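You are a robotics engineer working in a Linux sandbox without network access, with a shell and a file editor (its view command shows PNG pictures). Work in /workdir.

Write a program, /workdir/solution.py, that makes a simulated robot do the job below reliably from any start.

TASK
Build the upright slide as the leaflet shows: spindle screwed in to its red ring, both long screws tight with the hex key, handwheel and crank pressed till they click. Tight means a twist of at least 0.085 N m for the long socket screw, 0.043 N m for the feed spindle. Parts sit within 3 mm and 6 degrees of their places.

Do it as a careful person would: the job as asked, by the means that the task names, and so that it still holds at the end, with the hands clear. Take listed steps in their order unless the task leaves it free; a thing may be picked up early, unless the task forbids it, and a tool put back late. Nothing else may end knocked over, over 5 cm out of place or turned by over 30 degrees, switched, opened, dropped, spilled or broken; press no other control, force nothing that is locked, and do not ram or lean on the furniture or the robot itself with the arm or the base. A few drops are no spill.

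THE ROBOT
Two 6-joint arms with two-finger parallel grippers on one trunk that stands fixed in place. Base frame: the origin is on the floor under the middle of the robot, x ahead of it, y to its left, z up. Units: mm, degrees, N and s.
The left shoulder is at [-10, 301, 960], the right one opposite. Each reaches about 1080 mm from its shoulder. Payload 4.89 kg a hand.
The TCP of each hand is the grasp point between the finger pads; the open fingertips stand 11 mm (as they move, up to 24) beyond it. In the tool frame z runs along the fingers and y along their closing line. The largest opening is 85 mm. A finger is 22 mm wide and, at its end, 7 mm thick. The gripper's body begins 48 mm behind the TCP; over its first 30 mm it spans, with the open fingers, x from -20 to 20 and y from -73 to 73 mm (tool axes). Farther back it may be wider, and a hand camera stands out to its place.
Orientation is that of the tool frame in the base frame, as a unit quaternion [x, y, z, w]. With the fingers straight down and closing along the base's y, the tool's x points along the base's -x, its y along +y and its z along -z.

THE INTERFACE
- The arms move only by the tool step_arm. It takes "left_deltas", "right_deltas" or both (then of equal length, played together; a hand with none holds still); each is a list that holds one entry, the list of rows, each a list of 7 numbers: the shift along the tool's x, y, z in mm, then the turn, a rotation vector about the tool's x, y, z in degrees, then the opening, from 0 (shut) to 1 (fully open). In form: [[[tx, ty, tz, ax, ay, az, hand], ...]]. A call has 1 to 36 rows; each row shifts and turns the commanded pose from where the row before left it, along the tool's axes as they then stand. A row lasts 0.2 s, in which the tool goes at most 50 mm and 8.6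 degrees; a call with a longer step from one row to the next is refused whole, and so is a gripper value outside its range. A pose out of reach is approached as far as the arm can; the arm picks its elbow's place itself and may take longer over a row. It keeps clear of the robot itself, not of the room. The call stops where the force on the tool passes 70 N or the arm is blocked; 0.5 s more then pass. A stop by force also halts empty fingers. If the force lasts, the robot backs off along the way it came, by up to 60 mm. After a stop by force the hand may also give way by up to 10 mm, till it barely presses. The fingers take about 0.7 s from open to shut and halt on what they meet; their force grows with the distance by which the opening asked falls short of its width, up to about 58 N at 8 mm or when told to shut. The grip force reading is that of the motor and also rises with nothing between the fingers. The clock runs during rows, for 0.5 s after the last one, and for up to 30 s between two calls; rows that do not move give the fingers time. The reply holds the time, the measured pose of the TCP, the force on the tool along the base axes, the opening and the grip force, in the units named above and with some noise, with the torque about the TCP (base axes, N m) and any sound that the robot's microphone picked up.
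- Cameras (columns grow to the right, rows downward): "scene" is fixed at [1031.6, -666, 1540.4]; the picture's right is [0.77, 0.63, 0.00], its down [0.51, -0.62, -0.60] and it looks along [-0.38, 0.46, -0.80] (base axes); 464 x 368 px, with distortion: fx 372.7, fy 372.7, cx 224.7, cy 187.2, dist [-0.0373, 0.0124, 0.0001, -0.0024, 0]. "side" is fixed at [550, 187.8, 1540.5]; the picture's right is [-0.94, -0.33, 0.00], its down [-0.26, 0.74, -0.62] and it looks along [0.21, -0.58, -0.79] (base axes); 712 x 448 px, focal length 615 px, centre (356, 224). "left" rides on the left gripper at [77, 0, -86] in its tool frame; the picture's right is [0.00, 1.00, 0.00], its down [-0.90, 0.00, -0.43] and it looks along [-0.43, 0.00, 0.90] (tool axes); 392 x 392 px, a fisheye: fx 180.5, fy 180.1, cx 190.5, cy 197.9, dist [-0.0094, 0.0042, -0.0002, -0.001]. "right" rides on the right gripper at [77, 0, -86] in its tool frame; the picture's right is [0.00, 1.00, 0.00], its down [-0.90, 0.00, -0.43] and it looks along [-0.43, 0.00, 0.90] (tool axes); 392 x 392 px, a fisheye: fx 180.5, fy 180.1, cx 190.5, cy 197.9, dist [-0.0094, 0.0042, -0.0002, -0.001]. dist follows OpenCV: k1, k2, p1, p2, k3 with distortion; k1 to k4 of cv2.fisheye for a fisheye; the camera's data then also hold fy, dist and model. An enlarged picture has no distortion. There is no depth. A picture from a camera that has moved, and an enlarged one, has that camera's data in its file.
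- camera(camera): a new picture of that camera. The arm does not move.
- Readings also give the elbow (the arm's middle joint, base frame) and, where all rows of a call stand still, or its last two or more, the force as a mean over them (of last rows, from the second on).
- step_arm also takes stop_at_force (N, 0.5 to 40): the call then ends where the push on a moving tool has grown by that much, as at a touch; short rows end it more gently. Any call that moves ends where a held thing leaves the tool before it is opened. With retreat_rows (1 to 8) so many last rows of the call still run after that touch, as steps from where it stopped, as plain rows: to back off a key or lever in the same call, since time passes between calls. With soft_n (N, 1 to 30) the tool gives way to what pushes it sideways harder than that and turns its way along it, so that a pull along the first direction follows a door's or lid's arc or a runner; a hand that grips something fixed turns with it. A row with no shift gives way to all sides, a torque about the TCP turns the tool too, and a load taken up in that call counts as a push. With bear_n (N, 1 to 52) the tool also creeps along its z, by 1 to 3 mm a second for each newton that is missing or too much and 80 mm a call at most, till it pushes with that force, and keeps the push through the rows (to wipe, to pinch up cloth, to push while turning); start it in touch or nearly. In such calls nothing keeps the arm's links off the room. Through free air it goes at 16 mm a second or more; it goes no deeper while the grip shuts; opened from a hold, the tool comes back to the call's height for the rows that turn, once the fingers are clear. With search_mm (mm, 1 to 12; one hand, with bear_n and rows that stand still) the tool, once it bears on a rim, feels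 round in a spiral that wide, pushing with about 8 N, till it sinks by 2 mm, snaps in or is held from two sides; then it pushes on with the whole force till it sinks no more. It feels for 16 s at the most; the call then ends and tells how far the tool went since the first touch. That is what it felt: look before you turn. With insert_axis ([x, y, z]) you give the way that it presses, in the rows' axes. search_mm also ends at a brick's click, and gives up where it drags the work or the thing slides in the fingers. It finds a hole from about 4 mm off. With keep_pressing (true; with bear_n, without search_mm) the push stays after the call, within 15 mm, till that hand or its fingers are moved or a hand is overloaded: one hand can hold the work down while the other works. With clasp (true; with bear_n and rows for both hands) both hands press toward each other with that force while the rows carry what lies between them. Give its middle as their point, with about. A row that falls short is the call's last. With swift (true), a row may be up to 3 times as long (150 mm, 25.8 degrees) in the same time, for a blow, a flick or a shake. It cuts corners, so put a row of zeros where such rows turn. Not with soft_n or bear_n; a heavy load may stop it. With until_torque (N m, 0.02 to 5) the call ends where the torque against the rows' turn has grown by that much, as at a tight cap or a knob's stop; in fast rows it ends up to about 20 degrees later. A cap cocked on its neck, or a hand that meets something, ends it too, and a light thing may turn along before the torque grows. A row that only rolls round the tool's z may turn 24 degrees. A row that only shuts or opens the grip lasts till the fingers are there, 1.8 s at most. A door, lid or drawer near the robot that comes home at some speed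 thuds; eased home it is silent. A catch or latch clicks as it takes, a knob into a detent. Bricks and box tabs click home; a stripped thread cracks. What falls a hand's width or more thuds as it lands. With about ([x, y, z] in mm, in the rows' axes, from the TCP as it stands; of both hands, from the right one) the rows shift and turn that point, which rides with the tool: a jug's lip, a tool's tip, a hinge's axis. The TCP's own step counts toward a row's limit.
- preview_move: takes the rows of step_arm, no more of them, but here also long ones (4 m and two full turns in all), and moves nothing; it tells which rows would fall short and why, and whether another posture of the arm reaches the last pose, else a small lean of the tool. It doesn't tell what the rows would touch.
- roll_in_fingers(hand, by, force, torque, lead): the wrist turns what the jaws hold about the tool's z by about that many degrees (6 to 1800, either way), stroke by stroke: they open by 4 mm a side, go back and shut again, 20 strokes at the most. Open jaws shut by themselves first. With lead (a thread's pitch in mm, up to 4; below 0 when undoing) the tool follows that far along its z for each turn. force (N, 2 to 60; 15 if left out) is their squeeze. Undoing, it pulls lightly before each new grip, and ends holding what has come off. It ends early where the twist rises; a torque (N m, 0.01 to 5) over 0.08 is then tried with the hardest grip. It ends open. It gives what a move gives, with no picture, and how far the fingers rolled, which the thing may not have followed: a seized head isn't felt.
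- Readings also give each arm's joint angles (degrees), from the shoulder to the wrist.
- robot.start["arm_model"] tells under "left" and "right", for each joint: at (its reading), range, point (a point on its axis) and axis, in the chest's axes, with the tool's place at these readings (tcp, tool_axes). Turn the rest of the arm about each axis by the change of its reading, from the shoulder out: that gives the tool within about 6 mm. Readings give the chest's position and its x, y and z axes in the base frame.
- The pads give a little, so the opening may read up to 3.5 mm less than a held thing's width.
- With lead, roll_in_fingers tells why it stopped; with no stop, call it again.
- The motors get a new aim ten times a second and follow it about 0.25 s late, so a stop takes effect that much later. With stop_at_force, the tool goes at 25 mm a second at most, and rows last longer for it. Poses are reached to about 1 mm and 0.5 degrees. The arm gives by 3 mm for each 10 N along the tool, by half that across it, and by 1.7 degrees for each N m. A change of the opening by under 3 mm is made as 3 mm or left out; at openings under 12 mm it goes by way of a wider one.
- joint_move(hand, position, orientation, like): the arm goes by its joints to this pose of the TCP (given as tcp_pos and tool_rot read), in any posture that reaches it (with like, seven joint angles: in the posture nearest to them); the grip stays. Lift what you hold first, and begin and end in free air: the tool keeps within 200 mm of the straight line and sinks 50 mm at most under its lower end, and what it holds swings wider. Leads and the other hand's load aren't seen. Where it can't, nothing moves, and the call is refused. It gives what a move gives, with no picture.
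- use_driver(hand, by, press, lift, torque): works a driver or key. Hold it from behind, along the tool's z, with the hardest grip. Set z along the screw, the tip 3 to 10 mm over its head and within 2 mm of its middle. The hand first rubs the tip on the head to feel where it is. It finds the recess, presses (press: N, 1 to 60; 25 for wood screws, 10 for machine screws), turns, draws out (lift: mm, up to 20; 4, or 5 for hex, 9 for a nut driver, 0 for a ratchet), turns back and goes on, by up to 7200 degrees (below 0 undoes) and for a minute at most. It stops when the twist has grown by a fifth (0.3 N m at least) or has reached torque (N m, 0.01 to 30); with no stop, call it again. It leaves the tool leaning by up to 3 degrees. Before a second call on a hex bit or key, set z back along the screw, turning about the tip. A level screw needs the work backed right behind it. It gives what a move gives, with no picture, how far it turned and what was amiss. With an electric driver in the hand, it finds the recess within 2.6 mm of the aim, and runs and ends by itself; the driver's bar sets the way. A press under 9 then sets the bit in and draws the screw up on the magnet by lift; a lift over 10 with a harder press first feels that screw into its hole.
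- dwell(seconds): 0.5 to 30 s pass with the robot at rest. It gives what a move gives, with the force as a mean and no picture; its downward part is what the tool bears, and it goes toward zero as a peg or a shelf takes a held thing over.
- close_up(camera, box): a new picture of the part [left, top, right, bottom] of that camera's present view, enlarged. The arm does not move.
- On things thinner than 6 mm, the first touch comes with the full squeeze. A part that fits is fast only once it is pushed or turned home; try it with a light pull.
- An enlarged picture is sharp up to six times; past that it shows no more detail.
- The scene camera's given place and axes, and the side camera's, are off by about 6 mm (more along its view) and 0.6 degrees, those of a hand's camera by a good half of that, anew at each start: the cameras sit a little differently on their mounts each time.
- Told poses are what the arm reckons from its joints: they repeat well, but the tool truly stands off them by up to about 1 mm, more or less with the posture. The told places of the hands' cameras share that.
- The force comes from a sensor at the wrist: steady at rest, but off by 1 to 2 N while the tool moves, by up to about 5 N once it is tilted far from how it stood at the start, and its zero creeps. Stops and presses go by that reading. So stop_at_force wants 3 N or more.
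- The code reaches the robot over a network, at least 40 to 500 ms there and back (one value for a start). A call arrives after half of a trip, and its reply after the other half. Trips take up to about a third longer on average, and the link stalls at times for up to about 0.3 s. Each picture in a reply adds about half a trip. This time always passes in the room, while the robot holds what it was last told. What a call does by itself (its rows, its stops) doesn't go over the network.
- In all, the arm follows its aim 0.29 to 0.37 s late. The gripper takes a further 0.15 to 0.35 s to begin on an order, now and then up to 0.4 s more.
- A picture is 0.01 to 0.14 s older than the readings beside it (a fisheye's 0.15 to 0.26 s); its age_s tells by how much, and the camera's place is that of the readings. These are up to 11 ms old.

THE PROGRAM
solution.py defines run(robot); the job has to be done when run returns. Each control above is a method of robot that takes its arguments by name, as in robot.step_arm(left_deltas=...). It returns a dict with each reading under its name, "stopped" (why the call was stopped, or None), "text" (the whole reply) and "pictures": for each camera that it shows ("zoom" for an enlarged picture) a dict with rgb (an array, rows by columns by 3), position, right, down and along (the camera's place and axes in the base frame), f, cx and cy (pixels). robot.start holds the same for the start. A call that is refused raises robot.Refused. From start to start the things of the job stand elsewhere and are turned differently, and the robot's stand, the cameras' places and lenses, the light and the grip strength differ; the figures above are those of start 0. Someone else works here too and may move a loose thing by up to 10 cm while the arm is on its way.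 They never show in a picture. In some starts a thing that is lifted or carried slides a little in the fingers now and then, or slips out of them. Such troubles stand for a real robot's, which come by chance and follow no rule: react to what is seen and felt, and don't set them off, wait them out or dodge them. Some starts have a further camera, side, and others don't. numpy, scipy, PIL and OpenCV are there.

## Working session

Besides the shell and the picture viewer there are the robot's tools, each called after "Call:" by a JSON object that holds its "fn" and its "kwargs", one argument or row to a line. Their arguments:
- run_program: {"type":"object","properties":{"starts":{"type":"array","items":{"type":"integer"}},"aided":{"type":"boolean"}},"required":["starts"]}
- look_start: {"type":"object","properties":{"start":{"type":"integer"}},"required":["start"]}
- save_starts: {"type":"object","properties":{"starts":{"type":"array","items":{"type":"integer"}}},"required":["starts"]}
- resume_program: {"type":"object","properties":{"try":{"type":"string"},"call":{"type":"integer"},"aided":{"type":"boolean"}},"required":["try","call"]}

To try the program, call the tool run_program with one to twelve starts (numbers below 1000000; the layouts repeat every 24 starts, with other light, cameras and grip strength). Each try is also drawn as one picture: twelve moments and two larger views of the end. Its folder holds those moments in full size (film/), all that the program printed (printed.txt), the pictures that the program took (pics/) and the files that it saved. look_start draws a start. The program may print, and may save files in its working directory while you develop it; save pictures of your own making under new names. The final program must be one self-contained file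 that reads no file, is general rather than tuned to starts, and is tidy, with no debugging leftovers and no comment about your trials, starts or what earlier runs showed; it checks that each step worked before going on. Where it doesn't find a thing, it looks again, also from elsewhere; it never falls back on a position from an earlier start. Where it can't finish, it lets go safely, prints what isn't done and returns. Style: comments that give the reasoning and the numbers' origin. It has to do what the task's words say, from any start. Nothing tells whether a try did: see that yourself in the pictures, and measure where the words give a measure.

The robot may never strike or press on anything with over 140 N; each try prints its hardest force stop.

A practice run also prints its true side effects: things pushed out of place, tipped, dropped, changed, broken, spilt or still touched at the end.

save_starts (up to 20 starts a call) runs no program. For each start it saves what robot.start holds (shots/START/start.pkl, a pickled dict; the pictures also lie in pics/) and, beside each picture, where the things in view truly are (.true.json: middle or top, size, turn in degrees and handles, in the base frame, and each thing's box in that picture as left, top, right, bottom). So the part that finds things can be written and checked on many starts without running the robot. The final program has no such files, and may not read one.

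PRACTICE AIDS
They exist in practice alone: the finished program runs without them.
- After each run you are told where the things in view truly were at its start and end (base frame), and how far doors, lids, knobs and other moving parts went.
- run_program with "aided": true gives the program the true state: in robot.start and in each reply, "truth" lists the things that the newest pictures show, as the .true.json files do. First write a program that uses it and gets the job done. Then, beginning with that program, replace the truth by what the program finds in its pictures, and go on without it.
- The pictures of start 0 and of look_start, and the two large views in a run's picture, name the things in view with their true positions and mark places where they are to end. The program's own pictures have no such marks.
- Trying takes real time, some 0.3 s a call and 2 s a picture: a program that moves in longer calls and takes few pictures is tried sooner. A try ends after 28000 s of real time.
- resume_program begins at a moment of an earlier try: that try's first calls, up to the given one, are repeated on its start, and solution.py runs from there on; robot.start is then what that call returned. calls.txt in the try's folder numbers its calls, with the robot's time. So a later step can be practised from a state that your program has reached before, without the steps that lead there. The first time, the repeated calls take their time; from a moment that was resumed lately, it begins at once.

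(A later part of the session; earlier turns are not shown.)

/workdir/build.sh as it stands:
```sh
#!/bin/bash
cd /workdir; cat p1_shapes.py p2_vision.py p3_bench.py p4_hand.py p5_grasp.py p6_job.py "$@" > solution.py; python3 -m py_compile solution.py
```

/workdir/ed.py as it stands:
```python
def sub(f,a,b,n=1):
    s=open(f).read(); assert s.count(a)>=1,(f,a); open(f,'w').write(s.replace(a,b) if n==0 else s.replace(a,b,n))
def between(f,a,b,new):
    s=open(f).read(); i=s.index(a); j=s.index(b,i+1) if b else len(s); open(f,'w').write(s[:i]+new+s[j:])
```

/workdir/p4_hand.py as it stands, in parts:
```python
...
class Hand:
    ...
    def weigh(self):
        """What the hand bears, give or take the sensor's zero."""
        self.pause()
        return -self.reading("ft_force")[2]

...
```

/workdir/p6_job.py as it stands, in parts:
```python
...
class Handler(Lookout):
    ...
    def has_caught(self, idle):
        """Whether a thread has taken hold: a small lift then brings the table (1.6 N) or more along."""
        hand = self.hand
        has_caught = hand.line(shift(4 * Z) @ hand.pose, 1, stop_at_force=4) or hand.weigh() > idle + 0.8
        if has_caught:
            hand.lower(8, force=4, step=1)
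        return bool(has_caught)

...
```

```bash
cd /workdir; for r in 269 281; do echo == $r; grep -n "weigh\|has_caught\|lower_onto\|stop_at_force': 4}\|relocate\|setback\|pick" runs/057_start$r/log.txt | cut -c1-210; done
```

```text
== 269
39:[ 127.5| 63] pick RAISED the column left the fingers
40:[ 127.5| 63] ##   setback: the column left the fingers
47:[ 144.4| 73] pick ('column', '[ 685.58 -138.62  849.06] z[-0.   -0.01 -1.  ] yaw 140', 28, 'w', 13.6, 'hold', '[  0.22   0.   104.06] z[-0. -0. -1.] yaw 50') cpu 0.0
58:[ 169.6| 87] lower_onto ('miss', array([0.3 , 0.22, 0.33])) cpu 0.7
64:[ 193.3|100] pick ('column', '[ 730.29 -139.31  849.06] z[ 0.  0. -1.] yaw 0', 28, 'w', 13.9, 'hold', '[  0.64   0.   103.96] z[-0. -0. -1.] yaw -90') cpu 0.0
75:[ 217.0|115] lower_onto ('miss', array([0.84, 0.03, 0.12])) cpu 0.7
81:[ 240.4|129] pick ('buffer ring', '[ 810.03 -458.93  764.88] z[ 0.  0. -1.] yaw 0', 38, 'w', 23.1, 'hold', '[-0.08  0.   23.96] z[-0. -0. -1.] yaw 0') cpu 0.0
92:[ 266.8|141] lower_onto ('miss', array([0.16, 0.25, 1.34])) cpu 0.8
99:[ 297.5|160] pick ('buffer ring', '[ 620.28 -123.51  764.88] z[ 0. -0. -1.] yaw -20', 38, 'w', 24.1, 'hold', '[ 0.26  0.   23.66] z[ 0. -0. -1.] yaw -20') cpu 0.1
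110:[ 329.3|174] lower_onto ('miss', array([-0.24,  0.2 ,  1.29])) cpu 0.8
118:[ 355.6|189] pick ('table', '[ 668.33 -272.52  782.85] z[-0. -0. -1.] yaw -98', 48, 'w', 34.0, 'hold', '[ 0.01 -4.   41.95] z[ 0.  0. -1.] yaw -180') cpu 0.0
131:[ 386.3|201] lower_onto ('miss', array([ 0.32, -0.16, -0.02])) cpu 0.7
137:[ 413.9|216] pick ('spindle', '[ 774.94 -139.52  830.09] z[ 0.01  0.01 -1.  ] yaw 110', 24, 'w', 9.9, 'hold', '[ 0.08 -0.   84.46] z[-0.  0. -1.] yaw 20') cpu 0.0
146:[ 429.2|226] weigh 1.2 cpu 0.0
151:[ 435.2|230]     step_arm {'stop_at_force': 4} [794.4, -252.5, 898.0] F [-0.6, -0.8, -3.2] T [0.12, -0.09, -0.01] w 9.9 
152:[ 437.1|231] weigh 3.1 cpu 0.0
153:[ 439.4|232]     step_arm {'stop_at_force': 4} [794.7, -252.5, 895.5] F [-0.8, -0.1, -0.4] T [0.03, -0.07, -0.01] w 9.9 stopped in row 8 (right hand): the force on the tool changed by as muc
154:[ 439.4|232] has_caught True cpu 0.0
155:[ 439.4|232] lower_onto ('miss', array([0.1 , 0.01, 2.51])) cpu 1.0
167:[ 631.6|250] pick ('thrust ring', '[953.41 -93.13 766.6 ] z[ 0.16 -0.06 -0.98] yaw -20', 34, 'w', 19.0, 'hold', '[ 3.4  -0.   25.25] z[-0.17  0.   -0.98] yaw -20') cpu 0.0
178:[ 660.0|262] lower_onto ('miss', array([-0.07,  0.58, -0.11])) cpu 0.8
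184:[ 689.5|276] pick ('head plate', '[ 835.56 -378.94  765.02] z[-0.  0. -1.] yaw 111', 46, 'w', 32.0, 'hold', '[-0.09  0.   24.46] z[ 0.  0. -1.] yaw -0') cpu 0.1
195:[ 716.0|288] lower_onto ('miss', array([0.31, 0.16, 0.2 ])) cpu 0.8
201:[ 738.1|300] pick ('screw', '[686.77 -71.21 882.01] z[-0.04 -0.   -1.  ] yaw -30', 24, 'w', 9.5, 'hold', '[  0.19  -0.   137.73] z[-0.  0. -1.] yaw -120') cpu 0.0
210:[ 756.8|311] weigh 0.5 cpu 0.0
219:[ 784.9|322]     step_arm {'stop_at_force': 4} [783.0, -229.5, 889.9] F [-0.5, 0.5, -1.3] T [-0.07, -0.06, 0.0] w 9.5 stopped in row 5 (right hand): the force on the tool changed by as muc
220:[ 786.5|323]     step_arm {'stop_at_force': 4} [783.1, -229.5, 889.7] F [-0.5, 0.7, -0.2] T [-0.09, -0.05, 0.0] w 9.5 stopped in row 5 (right hand): the force on the tool changed by as muc
221:[ 786.5|323] has_caught True cpu 0.0
222:[ 786.5|323] lower_onto ('miss', array([-0.91, -0.02,  3.63])) cpu 1.0
228:[ 806.2|334] pick ('screw', '[722.54 -71.13 882.02] z[-0.04 -0.   -1.  ] yaw -40', 24, 'w', 9.5, 'hold', '[ -0.34  -0.   137.14] z[ 0.  0. -1.] yaw -130') cpu 0.0
237:[ 824.9|345] weigh 0.5 cpu 0.0
246:[ 848.5|353]     step_arm {'stop_at_force': 4} [803.7, -273.8, 889.7] F [-0.3, 0.2, -0.6] T [-0.02, -0.05, 0.0] w 9.5 stopped in row 5 (right hand): the force on the tool changed by as muc
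247:[ 850.0|354]     step_arm {'stop_at_force': 4} [803.7, -273.8, 889.5] F [-0.3, 0.0, 0.4] T [0.0, -0.04, -0.01] w 9.5 stopped in row 4 (right hand): the force on the tool changed by as muc
248:[ 850.0|354] has_caught True cpu 0.0
249:[ 850.0|354] lower_onto ('miss', array([0.56, 0.46, 3.99])) cpu 1.1
255:[ 874.1|367] pick ('key', '[776.22 -72.92 836.29] z[ 0.    0.02 -1.  ] yaw -0', 82, 'w', 67.7, 'hold', '[-0.36  0.   91.28] z[ 0. -0. -1.] yaw -90') cpu 0.0
364:[1154.0|511] lower_onto ('miss', array([ 0.62, -0.11, -0.27])) cpu 0.7
371:[1177.1|524] pick ('collar', '[ 901.95 -312.7   765.55] z[ 0. -0. -1.] yaw -50', 40, 'w', 25.5, 'hold', '[ 0.34  0.   25.06] z[-0.  0. -1.] yaw -50') cpu 0.0
381:[1202.7|537] lower_onto ('miss', array([ 0.33, -0.03,  0.16])) cpu 0.7
388:[1228.6|551] pick ('handwheel', '[ 706.81 -401.06  762.69] z[ 0. -0. -1.] yaw -40', 68, 'w', 53.0, 'hold', '[ 0.07  0.   22.26] z[ 0.  0. -1.] yaw -10') cpu 0.0
397:[1248.2|561] lower_onto ('miss', array([ 0.19, -0.09,  0.05])) cpu 0.7
411:[1287.7|581] pick ('crank', '[737.19 -11.99 763.87] z[ 0. -0. -1.] yaw -87', 50, 'w', 36.0, 'hold', '[ 0.06 18.   16.5 ] z[-0. -1.  0.] yaw -134') cpu 0.1
416:[1308.3|591] relocate ('crank', array([ 670.69, -229.35,  747.28])) cpu 2.0
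424:[1327.5|601] pick ('crank', '[ 658.89 -230.28  767.67] z[ 0.34  0.02 -0.94] yaw 3', 27, 'w', 12.9, 'hold', '[-22.13   0.    29.48] z[ 0.94 -0.   -0.34] yaw -179') cpu 0.0
435:[1349.9|614] lower_onto ('miss', array([-0.18,  0.3 , -1.45])) cpu 0.8
== 281
34:[ 124.0| 58] pick ('foot', '[ 878.5  -164.64  755.85] z[-0.  0. -1.] yaw 98', 85, 'w', 75.9, 'hold', '[-0.09  0.   14.55] z[-0. -0. -1.] yaw -180') cpu 0.0
39:[ 140.2| 67] relocate ('foot', array([ 843.82, -179.48,  752.15])) cpu 1.2
53:[ 166.9| 80] pick ('column', '[684.14 -88.97 849.28] z[-0. -0. -1.] yaw 140', 28, 'w', 13.9, 'hold', '[ -0.92   0.   104.55] z[ 0.  0. -1.] yaw 50') cpu 0.0
64:[ 198.0| 97] lower_onto ('miss', array([ 0.5 , -0.16,  0.06])) cpu 0.7
70:[ 218.7|108] pick ('column', '[729.17 -88.75 849.28] z[-0.   -0.01 -1.  ] yaw 10', 28, 'w', 13.5, 'hold', '[  0.2   -0.   104.05] z[-0. -0. -1.] yaw -80') cpu 0.0
81:[ 240.9|121] lower_onto ('miss', array([0.2 , 0.17, 0.17])) cpu 0.6
87:[ 265.9|135] pick ('buffer ring', '[ 813.45 -439.63  766.66] z[ 0.13 -0.11 -0.98] yaw -40', 38, 'w', 24.1, 'hold', '[ 4.33 -0.   25.99] z[-0.18  0.   -0.98] yaw -40') cpu 0.0
98:[ 297.9|149] lower_onto ('miss', array([-0.83,  0.06,  0.18])) cpu 0.8
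105:[ 329.4|167] pick ('buffer ring', '[ 650.8  -141.37  765.09] z[ 0. -0. -1.] yaw -80', 38, 'w', 23.8, 'hold', '[-0.67 -0.   23.34] z[ 0.01  0.   -1.  ] yaw -80') cpu 0.0
116:[ 361.7|181] lower_onto ('miss', array([0.17, 0.22, 1.74])) cpu 0.8
124:[ 389.8|196] pick ('table', '[ 764.   -257.84  783.06] z[ 0.  0. -1.] yaw 3', 48, 'w', 34.0, 'hold', '[-0.01 -4.   42.13] z[-0.  0. -1.] yaw 180') cpu 0.0
137:[ 426.3|212] lower_onto ('miss', array([-0.46,  0.04,  0.33])) cpu 0.7
143:[ 450.7|225] pick ('spindle', '[773.85 -88.63 830.3 ] z[ 0.   -0.01 -1.  ] yaw 100', 24, 'w', 9.9, 'hold', '[-0.83 -0.   84.94] z[ 0.  0. -1.] yaw 10') cpu 0.0
152:[ 467.2|235] weigh 0.8 cpu 0.0
157:[ 479.2|242]     step_arm {'stop_at_force': 4} [843.2, -179.8, 899.2] F [-0.3, -0.3, -3.0] T [0.0, -0.07, 0.0] w 9.9 
158:[ 481.1|243] weigh 2.9 cpu 0.0
159:[ 483.5|244]     step_arm {'stop_at_force': 4} [843.3, -179.8, 896.1] F [0.0, 0.0, 0.7] T [-0.04, 0.04, -0.01] w 9.9 stopped in row 8 (right hand): the force on the tool changed by as muc
160:[ 483.5|244] has_caught True cpu 0.0
161:[ 483.5|244] lower_onto ('miss', array([ 0.63, -0.43,  2.36])) cpu 1.1
177:[ 702.8|275] pick RAISED the fingers did not close on the thrust ring
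178:[ 702.8|275] ##   setback: the fingers did not close on the thrust ring
182:[ 706.6|278] ##   setback: the thrust ring is not where it was
200:[ 774.4|315] pick ('thrust ring', '[916.29 -71.62 766.81] z[-0.03  0.17 -0.98] yaw 100', 34, 'w', 18.8, 'hold', '[ 3.26  0.   24.96] z[-0.17  0.   -0.98] yaw 99') cpu 0.0
215:[ 806.3|328] lower_onto ('miss', array([ 1.15,  0.34, -0.34])) cpu 1.8
221:[ 835.0|342] pick ('head plate', '[ 652.65 -428.82  766.81] z[ 0.04 -0.17 -0.98] yaw -75', 46, 'w', 32.0, 'hold', '[ 4.16  0.   25.92] z[-0.18 -0.   -0.98] yaw -0') cpu 0.0
232:[ 865.6|356] lower_onto ('miss', array([-0.27,  0.24,  0.55])) cpu 0.8
238:[ 888.8|368] pick ('screw', '[685.13 -20.56 882.24] z[-0.03 -0.   -1.  ] yaw -30', 24, 'w', 9.6, 'hold', '[  1.24  -0.   137.02] z[-0.  0. -1.] yaw -120') cpu 0.0
247:[ 911.9|381] weigh -0.1 cpu 0.0
256:[ 940.7|392]     step_arm {'stop_at_force': 4} [840.9, -156.1, 890.2] F [0.1, 0.6, -0.1] T [-0.07, 0.03, 0.0] w 9.6 stopped in row 5 (right hand): the force on the tool changed by as muc
257:[ 942.3|393]     step_arm {'stop_at_force': 4} [840.9, -156.1, 889.9] F [-0.1, 0.7, 0.7] T [-0.1, 0.0, 0.0] w 9.6 stopped in row 5 (right hand): the force on the tool changed by as muc
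258:[ 942.3|393] has_caught True cpu 0.0
259:[ 942.3|393] lower_onto ('miss', array([-0.23,  0.16,  4.41])) cpu 1.0
265:[ 968.6|407] pick ('screw', '[721.22 -20.9  882.23] z[-0.03 -0.   -1.  ] yaw -50', 24, 'w', 9.6, 'hold', '[ -0.21  -0.   137.33] z[ 0. -0. -1.] yaw -140') cpu 0.0
274:[ 990.6|419] weigh -0.3 cpu 0.0
283:[1017.5|429]     step_arm {'stop_at_force': 4} [846.9, -204.9, 890.0] F [0.1, 0.4, 0.0] T [-0.04, 0.01, 0.0] w 9.6 stopped in row 5 (right hand): the force on the tool changed by as muc
284:[1019.2|430]     step_arm {'stop_at_force': 4} [846.9, -204.9, 889.7] F [0.2, 0.5, 0.8] T [-0.06, 0.04, 0.01] w 9.6 stopped in row 5 (right hand): the force on the tool changed by as muc
285:[1019.2|430] has_caught True cpu 0.0
286:[1019.2|430] lower_onto ('miss', array([ 0.03, -1.57,  3.9 ])) cpu 1.0
292:[1046.9|444] pick ('key', '[774.76 -21.01 836.52] z[ 0.01 -0.   -1.  ] yaw -0', 82, 'w', 67.7, 'hold', '[ 0.04 -0.   91.75] z[ 0.  0. -1.] yaw -90') cpu 0.0
405:[1348.7|590] lower_onto ('miss', array([ 1.17, -0.07,  0.11])) cpu 0.7
412:[1372.0|603] pick ('collar', '[ 645.71 -258.84  765.77] z[ 0. -0. -1.] yaw -0', 40, 'w', 26.1, 'hold', '[ 0.29  0.   24.95] z[ 0. -0. -1.] yaw 0') cpu 0.0
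422:[1395.2|614] lower_onto ('miss', array([0.25, 0.15, 0.02])) cpu 0.6
430:[1420.8|628] pick ('handwheel', '[ 749.62 -327.96  762.9 ] z[ 0. -0. -1.] yaw -50', 68, 'w', 52.5, 'hold', '[-0.1  -0.   21.85] z[-0. -0. -1.] yaw 135') cpu 0.0
439:[1446.0|640] lower_onto ('miss', array([ 0.54, -0.2 ,  0.3 ])) cpu 0.6
453:[1490.3|661] pick ('crank', '[ 836.69 -258.47  766.19] z[ 0.01  0.26 -0.97] yaw 88', 50, 'w', 36.0, 'hold', '[ 3.7  18.   19.51] z[ 0.01 -1.   -0.02] yaw 177') cpu 0.1
458:[1506.0|670] relocate ('crank', array([ 793.55, -304.38,  747.49])) cpu 2.2
466:[1526.8|680] pick ('crank', '[ 805.2  -304.98  767.88] z[-0.34  0.01 -0.94] yaw -1', 27, 'w', 12.9, 'hold', '[21.55  0.   29.24] z[-0.94  0.   -0.34] yaw -0') cpu 0.1
477:[1555.2|695] lower_onto ('miss', array([ 0.16, -0.16, -0.2 ])) cpu 1.0
```

```bash
cd /workdir && python - <<'EOF'
from ed import *
sub('p6_job.py','brings the table (1.6 N) or more along','brings the table (2 N) or more along')
sub('p6_job.py','hand.weigh() > idle + 0.8','hand.weigh() > idle + 1')
EOF
./build.sh hooks.py
```

```text
(no output)
```

Call:
{"fn": "run_program", "kwargs": {
  "starts": [288,289,290,291,292,293,294,295,296,297,298,299]
}}

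```text
start 288: the program ran to its end; ended at 1442 s after 601 calls; force stops 0; side effects: none; picture: runs/058_start288/film.png
truly, at the start (base frame, mm): slide foot middle [836.0, -300.0, 751.0], turned 58.0 degrees; guide column middle [685.0, -190.0, 794.0], turned -90.0 degrees; red buffer ring middle [665.0, -272.0, 744.0], turned 32.0 degrees; guide column middle [730.0, -190.0, 794.0], turned -90.0 degrees; red buffer ring middle [836.0, -531.0, 744.0], turned -68.0 degrees; slide table middle [633.0, -77.0, 761.0], turned -90.0 degrees; thrust ring middle [671.0, -317.0, 743.0], turned 68.0 degrees; head plate middle [703.0, -364.0, 748.0], turned -175.0 degrees; graduated collar middle [652.0, -508.0, 746.0], turned -6.0 degrees; long socket screw middle [684.0, -122.0, 806.0], turned -90.0 degrees; long socket screw middle [720.0, -122.0, 806.0], turned -90.0 degrees; feed spindle middle [775.0, -190.0, 786.0], turned -90.0 degrees; slide handwheel middle [710.0, -440.0, 748.0], turned 87.0 degrees; crank handle middle [613.0, -183.0, 746.0], turned 57.0 degrees; stepped shaft middle [680.0, -10.0, 774.0], turned -90.0 degrees; short shaft middle [715.0, -10.0, 767.0], turned -90.0 degrees
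truly, at the end (base frame, mm): slide foot middle [836.0, -301.0, 751.0], turned 57.0 degrees; guide column middle [849.0, -281.0, 802.0], turned 137.0 degrees; red buffer ring middle [822.0, -321.0, 766.0], turned -2.0 degrees; guide column middle [823.0, -321.0, 802.0], turned -95.0 degrees; red buffer ring middle [848.0, -281.0, 766.0], turned -50.0 degrees; slide table middle [832.0, -298.0, 791.0], turned -122.0 degrees; thrust ring middle [836.0, -300.0, 848.0], turned 38.0 degrees; head plate middle [836.0, -301.0, 856.0], turned -122.0 degrees; graduated collar middle [836.0, -301.0, 870.0], turned 25.0 degrees; long socket screw middle [849.0, -280.0, 808.0], turned 28.0 degrees; long socket screw middle [823.0, -321.0, 808.0], turned 48.0 degrees; feed spindle middle [836.0, -300.0, 844.0], turned -167.0 degrees; slide handwheel middle [836.0, -300.0, 885.0], turned -123.0 degrees; crank handle middle [825.0, -316.0, 903.0], turned -166.0 degrees; blue hex key middle [777.0, -122.0, 797.0], turned -89.0 degrees; leaflet middle [1089.0, -281.0, 873.0], turned -89.0 degrees
The upright slide is built.

start 289: the program ran to its end; ended at 1419 s after 668 calls; force stops 0; side effects: none; picture: runs/058_start289/film.png
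truly, at the start (base frame, mm): slide foot middle [874.0, -286.0, 751.0], turned 123.0 degrees; guide column middle [735.0, -90.0, 794.0], turned -90.0 degrees; guide column middle [780.0, -90.0, 794.0], turned -90.0 degrees; red buffer ring middle [670.0, -341.0, 744.0], turned -8.0 degrees; slide table middle [680.0, -104.0, 761.0], turned 87.0 degrees; thrust ring middle [673.0, -8.0, 743.0], turned 109.0 degrees; head plate middle [745.0, -310.0, 748.0], turned -180.0 degrees; graduated collar middle [926.0, -404.0, 746.0], turned 179.0 degrees; long socket screw middle [734.0, -22.0, 806.0], turned -90.0 degrees; long socket screw middle [770.0, -22.0, 806.0], turned -90.0 degrees; feed spindle middle [825.0, -90.0, 786.0], turned -90.0 degrees; slide handwheel middle [766.0, -417.0, 748.0], turned 80.0 degrees; crank handle middle [724.0, -195.0, 746.0], turned 115.0 degrees; stepped shaft middle [730.0, 90.0, 774.0], turned -90.0 degrees; gear spacer middle [720.0, 190.0, 744.0], turned -90.0 degrees; short shaft middle [765.0, 90.0, 767.0], turned -90.0 degrees
truly, at the end (base frame, mm): slide foot middle [874.0, -284.0, 751.0], turned 123.0 degrees; guide column middle [862.0, -264.0, 802.0], turned 106.0 degrees; guide column middle [888.0, -304.0, 802.0], turned -76.0 degrees; red buffer ring middle [888.0, -304.0, 766.0], turned -7.0 degrees; slide table middle [871.0, -286.0, 791.0], turned -57.0 degrees; thrust ring middle [875.0, -284.0, 848.0], turned 97.0 degrees; head plate middle [875.0, -284.0, 856.0], turned 123.0 degrees; graduated collar middle [875.0, -284.0, 870.0], turned -32.0 degrees; long socket screw middle [861.0, -264.0, 808.0], turned 23.0 degrees; long socket screw middle [887.0, -304.0, 808.0], turned 32.0 degrees; feed spindle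 middle [875.0, -284.0, 844.0], turned -27.0 degrees; slide handwheel middle [875.0, -284.0, 885.0], turned -62.0 degrees; crank handle middle [884.0, -301.0, 903.0], turned 49.0 degrees; leaflet middle [1107.0, -251.0, 873.0], turned -95.0 degrees; blue hex key middle [827.0, -22.0, 797.0], turned -90.0 degrees
  setback: not found: buffer ring
  setback: the collar left the fingers
The upright slide is built.

start 290: the program ran to its end; ended at 1622 s after 765 calls; force stops 0; side effects: none; picture: runs/058_start290/film.png
truly, at the start (base frame, mm): slide foot middle [798.0, -270.0, 751.0], turned -83.0 degrees; guide column middle [735.0, -140.0, 794.0], turned -90.0 degrees; red buffer ring middle [710.0, -214.0, 744.0], turned 98.0 degrees; guide column middle [780.0, -140.0, 794.0], turned -90.0 degrees; red buffer ring middle [713.0, -21.0, 744.0], turned 145.0 degrees; slide table middle [769.0, -398.0, 761.0], turned 8.0 degrees; thrust ring middle [998.0, -238.0, 743.0], turned 171.0 degrees; head plate middle [793.0, -503.0, 748.0], turned 45.0 degrees; graduated collar middle [936.0, -263.0, 746.0], turned -53.0 degrees; long socket screw middle [734.0, -72.0, 806.0], turned -90.0 degrees; long socket screw middle [770.0, -72.0, 806.0], turned -90.0 degrees; feed spindle middle [825.0, -140.0, 786.0], turned -90.0 degrees; slide handwheel middle [917.0, -397.0, 748.0], turned 75.0 degrees; crank handle middle [711.0, -266.0, 746.0], turned 143.0 degrees; stepped shaft middle [730.0, 40.0, 774.0], turned -90.0 degrees; short shaft middle [765.0, 40.0, 767.0], turned -90.0 degrees
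truly, at the end (base frame, mm): slide foot middle [799.0, -269.0, 751.0], turned -82.0 degrees; guide column middle [796.0, -246.0, 802.0], turned 123.0 degrees; red buffer ring middle [797.0, -245.0, 766.0], turned 103.0 degrees; guide column middle [803.0, -293.0, 802.0], turned 176.0 degrees; red buffer ring middle [803.0, -294.0, 766.0], turned 30.0 degrees; slide table middle [796.0, -270.0, 791.0], turned -82.0 degrees; thrust ring middle [800.0, -270.0, 848.0], turned 117.0 degrees; head plate middle [800.0, -270.0, 856.0], turned 98.0 degrees; graduated collar middle [800.0, -270.0, 870.0], turned 61.0 degrees; long socket screw middle [796.0, -245.0, 808.0], turned 6.0 degrees; long socket screw middle [803.0, -293.0, 808.0], turned 21.0 degrees; feed spindle middle [800.0, -269.0, 844.0], turned -7.0 degrees; slide handwheel middle [800.0, -269.0, 885.0], turned -79.0 degrees; crank handle middle [803.0, -288.0, 903.0], turned 66.0 degrees; blue hex key middle [826.0, -72.0, 797.0], turned -90.0 degrees; leaflet middle [1128.0, -204.0, 873.0], turned -92.0 degrees
  setback: the column left the fingers
  setback: the column is not where it was
  setback: the table left the fingers
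  setback: the crank left the fingers
The upright slide is built.

start 291: the program ran to its end; ended at 1462 s after 668 calls; force stops 0; side effects: none; picture: runs/058_start291/film.png
truly, at the start (base frame, mm): slide foot middle [830.0, -309.0, 751.0], turned 88.0 degrees; guide column middle [685.0, -140.0, 794.0], turned -90.0 degrees; red buffer ring middle [748.0, -464.0, 744.0], turned -135.0 degrees; guide column middle [730.0, -140.0, 794.0], turned -90.0 degrees; red buffer ring middle [912.0, -231.0, 744.0], turned -168.0 degrees; slide table middle [711.0, -263.0, 761.0], turned -43.0 degrees; thrust ring middle [927.0, -345.0, 743.0], turned 96.0 degrees; head plate middle [758.0, -521.0, 748.0], turned -169.0 degrees; graduated collar middle [628.0, -136.0, 746.0], turned 157.0 degrees; long socket screw middle [684.0, -72.0, 806.0], turned -90.0 degrees; long socket screw middle [720.0, -72.0, 806.0], turned -90.0 degrees; feed spindle middle [775.0, -140.0, 786.0], turned -90.0 degrees; slide handwheel middle [900.0, -436.0, 748.0], turned 97.0 degrees; crank handle middle [825.0, -153.0, 746.0], turned 149.0 degrees; stepped shaft middle [680.0, 40.0, 774.0], turned -90.0 degrees; short shaft middle [715.0, 40.0, 767.0], turned -90.0 degrees
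truly, at the end (base frame, mm): slide foot middle [830.0, -309.0, 751.0], turned 88.0 degrees; guide column middle [830.0, -285.0, 802.0], turned -141.0 degrees; red buffer ring middle [831.0, -284.0, 766.0], turned -53.0 degrees; guide column middle [829.0, -333.0, 802.0], turned -74.0 degrees; red buffer ring middle [829.0, -333.0, 766.0], turned 149.0 degrees; slide table middle [826.0, -309.0, 791.0], turned -91.0 degrees; thrust ring middle [830.0, -308.0, 848.0], turned 110.0 degrees; head plate middle [830.0, -309.0, 856.0], turned 89.0 degrees; graduated collar middle [830.0, -309.0, 870.0], turned 94.0 degrees; long socket screw middle [831.0, -285.0, 808.0], turned 58.0 degrees; long socket screw middle [829.0, -333.0, 808.0], turned -95.0 degrees; feed spindle middle [830.0, -309.0, 844.0], turned -180.0 degrees; slide handwheel middle [830.0, -309.0, 885.0], turned -91.0 degrees; crank handle middle [830.0, -328.0, 903.0], turned 90.0 degrees; blue hex key middle [775.0, -74.0, 797.0], turned -90.0 degrees; leaflet middle [1087.0, -347.0, 873.0], turned -80.0 degrees
The upright slide is built.

start 292: the program ran to its end; ended at 1535 s after 735 calls; force stops 0; side effects: none; picture: runs/058_start292/film.png
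truly, at the start (base frame, mm): slide foot middle [871.0, -299.0, 751.0], turned 28.0 degrees; guide column middle [735.0, -90.0, 794.0], turned -90.0 degrees; red buffer ring middle [980.0, 3.0, 744.0], turned 46.0 degrees; guide column middle [780.0, -90.0, 794.0], turned -90.0 degrees; red buffer ring middle [720.0, 30.0, 744.0], turned -52.0 degrees; slide table middle [715.0, -280.0, 761.0], turned 147.0 degrees; thrust ring middle [767.0, 25.0, 743.0], turned 10.0 degrees; head plate middle [736.0, -396.0, 748.0], turned 21.0 degrees; graduated collar middle [900.0, -130.0, 746.0], turned 130.0 degrees; long socket screw middle [734.0, -22.0, 806.0], turned -90.0 degrees; long socket screw middle [770.0, -22.0, 806.0], turned -90.0 degrees; feed spindle middle [825.0, -90.0, 786.0], turned -90.0 degrees; slide handwheel middle [903.0, -448.0, 748.0], turned -51.0 degrees; crank handle middle [761.0, -186.0, 746.0], turned 118.0 degrees; stepped shaft middle [730.0, 90.0, 774.0], turned -90.0 degrees; gear spacer middle [720.0, 190.0, 744.0], turned -90.0 degrees
truly, at the end (base frame, mm): slide foot middle [871.0, -299.0, 751.0], turned 28.0 degrees; guide column middle [892.0, -288.0, 802.0], turned 116.0 degrees; red buffer ring middle [892.0, -288.0, 766.0], turned 35.0 degrees; guide column middle [850.0, -310.0, 802.0], turned -76.0 degrees; red buffer ring middle [850.0, -310.0, 766.0], turned -134.0 degrees; slide table middle [870.0, -295.0, 791.0], turned -153.0 degrees; thrust ring middle [872.0, -299.0, 848.0], turned -97.0 degrees; head plate middle [871.0, -299.0, 856.0], turned 27.0 degrees; graduated collar middle [871.0, -299.0, 870.0], turned -78.0 degrees; long socket screw middle [892.0, -288.0, 808.0], turned 6.0 degrees; long socket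 screw middle [850.0, -310.0, 808.0], turned -3.0 degrees; feed spindle middle [871.0, -299.0, 844.0], turned -167.0 degrees; slide handwheel middle [871.0, -299.0, 885.0], turned -152.0 degrees; crank handle middle [855.0, -308.0, 903.0], turned 44.0 degrees; leaflet middle [1129.0, -284.0, 873.0], turned -103.0 degrees; blue hex key middle [827.0, -24.0, 797.0], turned -90.0 degrees
  setback: the buffer ring left the fingers
  setback: the fingers did not close on the thrust ring
  setback: the thrust ring is not where it was
The upright slide is built.

start 293: the program ran to its end; ended at 1394 s after 638 calls; force stops 0; side effects: none; picture: runs/058_start293/film.png
truly, at the start (base frame, mm): slide foot middle [794.0, -253.0, 751.0], turned 115.0 degrees; guide column middle [685.0, -140.0, 794.0], turned -90.0 degrees; red buffer ring middle [810.0, -459.0, 744.0], turned 175.0 degrees; guide column middle [730.0, -140.0, 794.0], turned -90.0 degrees; red buffer ring middle [620.0, -124.0, 744.0], turned 29.0 degrees; slide table middle [668.0, -273.0, 761.0], turned 82.0 degrees; thrust ring middle [954.0, -94.0, 743.0], turned -54.0 degrees; head plate middle [835.0, -380.0, 748.0], turned -70.0 degrees; graduated collar middle [902.0, -313.0, 746.0], turned -165.0 degrees; long socket screw middle [684.0, -72.0, 806.0], turned -90.0 degrees; long socket screw middle [720.0, -72.0, 806.0], turned -90.0 degrees; feed spindle middle [775.0, -140.0, 786.0], turned -90.0 degrees; slide handwheel middle [706.0, -402.0, 748.0], turned -31.0 degrees; crank handle middle [737.0, -13.0, 746.0], turned -87.0 degrees; stepped shaft middle [680.0, 40.0, 774.0], turned -90.0 degrees; short shaft middle [715.0, 40.0, 767.0], turned -90.0 degrees
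truly, at the end (base frame, mm): slide foot middle [793.0, -253.0, 751.0], turned 115.0 degrees; guide column middle [783.0, -231.0, 802.0], turned 134.0 degrees; red buffer ring middle [783.0, -231.0, 766.0], turned 151.0 degrees; guide column middle [803.0, -274.0, 802.0], turned -93.0 degrees; red buffer ring middle [804.0, -275.0, 766.0], turned 28.0 degrees; slide table middle [790.0, -254.0, 791.0], turned -65.0 degrees; thrust ring middle [793.0, -253.0, 848.0], turned -91.0 degrees; head plate middle [793.0, -253.0, 856.0], turned 115.0 degrees; graduated collar middle [793.0, -253.0, 870.0], turned 114.0 degrees; long socket screw middle [783.0, -231.0, 808.0], turned 27.0 degrees; long socket screw middle [804.0, -275.0, 808.0], turned 23.0 degrees; feed spindle middle [793.0, -253.0, 844.0], turned 159.0 degrees; slide handwheel middle [793.0, -253.0, 885.0], turned -65.0 degrees; crank handle middle [801.0, -270.0, 903.0], turned -152.0 degrees; blue hex key middle [777.0, -73.0, 797.0], turned -90.0 degrees; leaflet middle [1088.0, -356.0, 873.0], turned -83.0 degrees
  setback: the fingers did not close on the head plate
  setback: the head plate is not where it was
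The upright slide is built.

start 294: the program ran to its end; ended at 1271 s after 608 calls; force stops 0; side effects: none; picture: runs/058_start294/film.png
truly, at the start (base frame, mm): slide foot middle [894.0, -271.0, 751.0], turned 86.0 degrees; guide column middle [735.0, -140.0, 794.0], turned -90.0 degrees; red buffer ring middle [796.0, -5.0, 744.0], turned 137.0 degrees; guide column middle [780.0, -140.0, 794.0], turned -90.0 degrees; red buffer ring middle [906.0, 1.0, 744.0], turned 69.0 degrees; slide table middle [741.0, -231.0, 761.0], turned -107.0 degrees; thrust ring middle [974.0, -203.0, 743.0], turned -149.0 degrees; head plate middle [832.0, -470.0, 748.0], turned -91.0 degrees; graduated collar middle [799.0, -558.0, 746.0], turned -52.0 degrees; long socket screw middle [734.0, -72.0, 806.0], turned -90.0 degrees; long socket screw middle [770.0, -72.0, 806.0], turned -90.0 degrees; feed spindle middle [825.0, -140.0, 786.0], turned -90.0 degrees; slide handwheel middle [729.0, -412.0, 748.0], turned 97.0 degrees; crank handle middle [770.0, -306.0, 746.0], turned -50.0 degrees; stepped shaft middle [730.0, 40.0, 774.0], turned -90.0 degrees; gear spacer middle [720.0, 140.0, 744.0], turned -90.0 degrees
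truly, at the end (base frame, mm): slide foot middle [894.0, -271.0, 751.0], turned 86.0 degrees; guide column middle [896.0, -247.0, 802.0], turned 104.0 degrees; red buffer ring middle [896.0, -247.0, 766.0], turned -60.0 degrees; guide column middle [892.0, -295.0, 802.0], turned -78.0 degrees; red buffer ring middle [892.0, -295.0, 766.0], turned 147.0 degrees; slide table middle [890.0, -270.0, 791.0], turned -94.0 degrees; thrust ring middle [894.0, -271.0, 848.0], turned -59.0 degrees; head plate middle [894.0, -271.0, 856.0], turned -95.0 degrees; graduated collar middle [894.0, -271.0, 870.0], turned 68.0 degrees; long socket screw middle [896.0, -247.0, 808.0], turned 60.0 degrees; long socket screw middle [892.0, -295.0, 808.0], turned 23.0 degrees; feed spindle middle [894.0, -271.0, 844.0], turned 147.0 degrees; slide handwheel middle [894.0, -271.0, 885.0], turned -92.0 degrees; crank handle middle [893.0, -290.0, 903.0], turned 57.0 degrees; leaflet middle [1112.0, -328.0, 873.0], turned -87.0 degrees; blue hex key middle [826.0, -71.0, 797.0], turned -90.0 degrees
The upright slide is built.

start 295: the program ran to its end; ended at 1276 s after 637 calls; force stops 0; side effects: none; picture: runs/058_start295/film.png
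truly, at the start (base frame, mm): slide foot middle [896.0, -283.0, 751.0], turned -31.0 degrees; guide column middle [735.0, -140.0, 794.0], turned -90.0 degrees; red buffer ring middle [694.0, -2.0, 744.0], turned -48.0 degrees; guide column middle [780.0, -140.0, 794.0], turned -90.0 degrees; red buffer ring middle [699.0, -333.0, 744.0], turned 178.0 degrees; slide table middle [749.0, -265.0, 761.0], turned -13.0 degrees; thrust ring middle [973.0, -112.0, 743.0], turned 58.0 degrees; head plate middle [720.0, -468.0, 748.0], turned -30.0 degrees; graduated collar middle [931.0, -427.0, 746.0], turned -14.0 degrees; long socket screw middle [734.0, -72.0, 806.0], turned -90.0 degrees; long socket screw middle [770.0, -72.0, 806.0], turned -90.0 degrees; feed spindle middle [825.0, -140.0, 786.0], turned -90.0 degrees; slide handwheel middle [848.0, -433.0, 748.0], turned -118.0 degrees; crank handle middle [742.0, -207.0, 746.0], turned 58.0 degrees; stepped shaft middle [730.0, 40.0, 774.0], turned -90.0 degrees; gear spacer middle [720.0, 140.0, 744.0], turned -90.0 degrees
truly, at the end (base frame, mm): slide foot middle [871.0, -304.0, 751.0], turned -32.0 degrees; guide column middle [850.0, -292.0, 802.0], turned 122.0 degrees; red buffer ring middle [891.0, -317.0, 766.0], turned -122.0 degrees; guide column middle [891.0, -317.0, 802.0], turned -87.0 degrees; red buffer ring middle [850.0, -291.0, 766.0], turned -176.0 degrees; slide table middle [868.0, -308.0, 791.0], turned -31.0 degrees; thrust ring middle [871.0, -304.0, 848.0], turned 25.0 degrees; head plate middle [870.0, -305.0, 856.0], turned -31.0 degrees; graduated collar middle [871.0, -305.0, 870.0], turned 56.0 degrees; long socket screw middle [850.0, -292.0, 808.0], turned 57.0 degrees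; long socket screw middle [891.0, -317.0, 808.0], turned 26.0 degrees; feed spindle middle [870.0, -305.0, 844.0], turned -19.0 degrees; slide handwheel middle [870.0, -305.0, 885.0], turned -30.0 degrees; crank handle middle [887.0, -314.0, 903.0], turned 91.0 degrees; blue hex key middle [827.0, -70.0, 797.0], turned -90.0 degrees; leaflet middle [1142.0, -243.0, 873.0], turned -92.0 degrees
  setback: the column has turned in the fingers
  setback: the column left the fingers
  setback: the collar left the fingers
The upright slide is built.

start 296: the program ran to its end; ended at 1286 s after 617 calls; force stops 0; side effects: none; picture: runs/058_start296/film.png
truly, at the start (base frame, mm): slide foot middle [784.0, -338.0, 751.0], turned 5.0 degrees; guide column middle [785.0, -90.0, 794.0], turned -90.0 degrees; red buffer ring middle [913.0, -390.0, 744.0], turned -161.0 degrees; guide column middle [830.0, -90.0, 794.0], turned -90.0 degrees; red buffer ring middle [977.0, 44.0, 744.0], turned 112.0 degrees; slide table middle [995.0, -193.0, 761.0], turned -101.0 degrees; thrust ring middle [917.0, -442.0, 743.0], turned 60.0 degrees; head plate middle [789.0, -213.0, 748.0], turned -145.0 degrees; graduated collar middle [919.0, -328.0, 746.0], turned -165.0 degrees; long socket screw middle [784.0, -22.0, 806.0], turned -90.0 degrees; long socket screw middle [820.0, -22.0, 806.0], turned -90.0 degrees; feed spindle middle [875.0, -90.0, 786.0], turned -90.0 degrees; slide handwheel middle [891.0, -215.0, 748.0], turned 179.0 degrees; crank handle middle [742.0, 36.0, 746.0], turned -22.0 degrees; stepped shaft middle [780.0, 90.0, 774.0], turned -90.0 degrees; short shaft middle [815.0, 90.0, 767.0], turned -90.0 degrees
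truly, at the end (base frame, mm): slide foot middle [784.0, -338.0, 751.0], turned 5.0 degrees; guide column middle [760.0, -340.0, 802.0], turned 129.0 degrees; red buffer ring middle [760.0, -341.0, 766.0], turned 157.0 degrees; guide column middle [808.0, -336.0, 802.0], turned -74.0 degrees; red buffer ring middle [808.0, -337.0, 766.0], turned 37.0 degrees; slide table middle [784.0, -342.0, 791.0], turned 5.0 degrees; thrust ring middle [784.0, -339.0, 848.0], turned 125.0 degrees; head plate middle [784.0, -338.0, 856.0], turned -176.0 degrees; graduated collar middle [784.0, -338.0, 870.0], turned 76.0 degrees; long socket screw middle [760.0, -341.0, 808.0], turned 23.0 degrees; long socket screw middle [808.0, -336.0, 808.0], turned 65.0 degrees; feed spindle middle [784.0, -338.0, 844.0], turned -25.0 degrees; slide handwheel middle [784.0, -338.0, 885.0], turned 8.0 degrees; crank handle middle [803.0, -336.0, 903.0], turned 52.0 degrees; blue hex key middle [876.0, -22.0, 797.0], turned -90.0 degrees; leaflet middle [1179.0, -202.0, 873.0], turned -89.0 degrees
The upright slide is built.

start 297: the program ran to its end; ended at 1532 s after 684 calls; force stops 0; side effects: none; picture: runs/058_start297/film.png
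truly, at the start (base frame, mm): slide foot middle [954.0, -349.0, 751.0], turned -85.0 degrees; guide column middle [785.0, -190.0, 794.0], turned -90.0 degrees; red buffer ring middle [879.0, -259.0, 744.0], turned -79.0 degrees; guide column middle [830.0, -190.0, 794.0], turned -90.0 degrees; red buffer ring middle [811.0, -65.0, 744.0], turned -154.0 degrees; slide table middle [852.0, -360.0, 761.0], turned -103.0 degrees; thrust ring middle [743.0, -295.0, 743.0], turned 64.0 degrees; head plate middle [799.0, -509.0, 748.0], turned -97.0 degrees; graduated collar middle [760.0, -390.0, 746.0], turned -108.0 degrees; long socket screw middle [784.0, -122.0, 806.0], turned -90.0 degrees; long socket screw middle [820.0, -122.0, 806.0], turned -90.0 degrees; feed spindle middle [875.0, -190.0, 786.0], turned -90.0 degrees; slide handwheel middle [937.0, -474.0, 748.0], turned -39.0 degrees; crank handle middle [928.0, -214.0, 746.0], turned -178.0 degrees; stepped shaft middle [780.0, -10.0, 774.0], turned -90.0 degrees; short shaft middle [815.0, -10.0, 767.0], turned -90.0 degrees
truly, at the end (base frame, mm): slide foot middle [870.0, -381.0, 751.0], turned -145.0 degrees; guide column middle [889.0, -368.0, 802.0], turned -128.0 degrees; red buffer ring middle [890.0, -367.0, 766.0], turned -134.0 degrees; guide column middle [850.0, -394.0, 802.0], turned -92.0 degrees; red buffer ring middle [850.0, -395.0, 766.0], turned 94.0 degrees; slide table middle [867.0, -378.0, 791.0], turned -146.0 degrees; thrust ring middle [870.0, -381.0, 848.0], turned 115.0 degrees; head plate middle [869.0, -381.0, 856.0], turned -146.0 degrees; graduated collar middle [869.0, -381.0, 870.0], turned -103.0 degrees; long socket screw middle [889.0, -367.0, 808.0], turned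 6.0 degrees; long socket screw middle [850.0, -395.0, 808.0], turned 37.0 degrees; feed spindle middle [870.0, -381.0, 844.0], turned 20.0 degrees; slide handwheel middle [870.0, -381.0, 885.0], turned -145.0 degrees; crank handle middle [854.0, -392.0, 903.0], turned 36.0 degrees; blue hex key middle [876.0, -121.0, 797.0], turned -90.0 degrees; leaflet middle [1186.0, -325.0, 873.0], turned -86.0 degrees
  setback: the fingers did not close on the handwheel
  setback: the handwheel is not where it was
The upright slide is built.

start 298: the program ran to its end; ended at 1283 s after 593 calls; force stops 0; side effects: none; picture: runs/058_start298/film.png
truly, at the start (base frame, mm): slide foot middle [719.0, 414.0, 751.0], turned -58.0 degrees; guide column middle [513.0, 456.0, 794.0], turned -45.0 degrees; red buffer ring middle [627.0, 461.0, 744.0], turned 75.0 degrees; guide column middle [544.0, 488.0, 794.0], turned -45.0 degrees; red buffer ring middle [816.0, 312.0, 744.0], turned -121.0 degrees; slide table middle [552.0, 375.0, 761.0], turned 6.0 degrees; thrust ring middle [704.0, 578.0, 743.0], turned -21.0 degrees; head plate middle [669.0, 277.0, 748.0], turned -65.0 degrees; graduated collar middle [782.0, 501.0, 746.0], turned 15.0 degrees; long socket screw middle [464.0, 503.0, 806.0], turned -45.0 degrees; long socket screw middle [489.0, 529.0, 806.0], turned -45.0 degrees; feed spindle middle [576.0, 520.0, 786.0], turned -45.0 degrees; slide handwheel middle [869.0, 251.0, 748.0], turned 136.0 degrees; crank handle middle [574.0, 649.0, 747.0], turned -30.0 degrees; blue hex key middle [529.0, 569.0, 797.0], turned -45.0 degrees; stepped shaft middle [382.0, 580.0, 774.0], turned -45.0 degrees
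truly, at the end (base frame, mm): slide foot middle [719.0, 414.0, 751.0], turned -58.0 degrees; guide column middle [706.0, 434.0, 802.0], turned 64.0 degrees; red buffer ring middle [731.0, 393.0, 766.0], turned 129.0 degrees; guide column middle [732.0, 394.0, 802.0], turned -59.0 degrees; red buffer ring middle [706.0, 435.0, 766.0], turned -151.0 degrees; slide table middle [715.0, 412.0, 791.0], turned -57.0 degrees; thrust ring middle [719.0, 414.0, 848.0], turned -49.0 degrees; head plate middle [719.0, 414.0, 856.0], turned -57.0 degrees; graduated collar middle [719.0, 414.0, 870.0], turned -27.0 degrees; long socket screw middle [706.0, 435.0, 808.0], turned 154.0 degrees; long socket screw middle [732.0, 394.0, 808.0], turned 75.0 degrees; feed spindle middle [719.0, 414.0, 844.0], turned 19.0 degrees; slide handwheel middle [719.0, 414.0, 885.0], turned -57.0 degrees; crank handle middle [729.0, 398.0, 903.0], turned 12.0 degrees; door middle [429.0, -358.0, 999.0], turned to 0.0 degrees (shut 0.0, open 100.0); blue hex key middle [528.0, 570.0, 797.0], turned -45.0 degrees
truly, parts that move: door turns from 0 (shut) to 100 (open) degrees: 0 at the start, 0 to 0 on the way, 0 at the end
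The upright slide is built.

start 299: the program ran to its end; ended at 1452 s after 632 calls; force stops 0; side effects: none; picture: runs/058_start299/film.png
truly, at the start (base frame, mm): slide foot middle [917.0, -218.0, 751.0], turned 55.0 degrees; guide column middle [785.0, -90.0, 794.0], turned -90.0 degrees; red buffer ring middle [753.0, 53.0, 744.0], turned 22.0 degrees; guide column middle [830.0, -90.0, 794.0], turned -90.0 degrees; red buffer ring middle [1049.0, -228.0, 744.0], turned -178.0 degrees; slide table middle [796.0, -204.0, 761.0], turned 172.0 degrees; thrust ring middle [731.0, -266.0, 743.0], turned -74.0 degrees; head plate middle [799.0, -354.0, 748.0], turned 102.0 degrees; graduated collar middle [1045.0, -169.0, 746.0], turned 116.0 degrees; long socket screw middle [784.0, -22.0, 806.0], turned -90.0 degrees; long socket screw middle [820.0, -22.0, 806.0], turned -90.0 degrees; feed spindle middle [875.0, -90.0, 786.0], turned -90.0 degrees; slide handwheel middle [937.0, -400.0, 748.0], turned 4.0 degrees; crank handle middle [733.0, -142.0, 746.0], turned 34.0 degrees; stepped shaft middle [780.0, 90.0, 774.0], turned -90.0 degrees; door middle [150.0, -606.0, 999.0], turned to 0.0 degrees (shut 0.0, open 100.0)
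truly, at the end (base frame, mm): slide foot middle [871.0, -280.0, 751.0], turned 25.0 degrees; guide column middle [893.0, -270.0, 802.0], turned -136.0 degrees; red buffer ring middle [850.0, -291.0, 766.0], turned -39.0 degrees; guide column middle [849.0, -291.0, 802.0], turned -65.0 degrees; red buffer ring middle [893.0, -270.0, 766.0], turned -129.0 degrees; slide table middle [869.0, -277.0, 791.0], turned -154.0 degrees; thrust ring middle [871.0, -280.0, 848.0], turned -2.0 degrees; head plate middle [871.0, -280.0, 856.0], turned 26.0 degrees; graduated collar middle [871.0, -280.0, 870.0], turned 53.0 degrees; long socket screw middle [893.0, -270.0, 808.0], turned -109.0 degrees; long socket screw middle [849.0, -291.0, 808.0], turned -66.0 degrees; feed spindle middle [871.0, -280.0, 844.0], turned 176.0 degrees; slide handwheel middle [871.0, -280.0, 885.0], turned -156.0 degrees; crank handle middle [854.0, -288.0, 903.0], turned 42.0 degrees; blue hex key middle [876.0, -22.0, 797.0], turned -89.0 degrees; leaflet middle [1184.0, -252.0, 873.0], turned -90.0 degrees
truly, parts that move: door turns from 0 (shut) to 100 (open) degrees: 0 at the start, 0 to 0 on the way, 0 at the end
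The upright slide is built.
```

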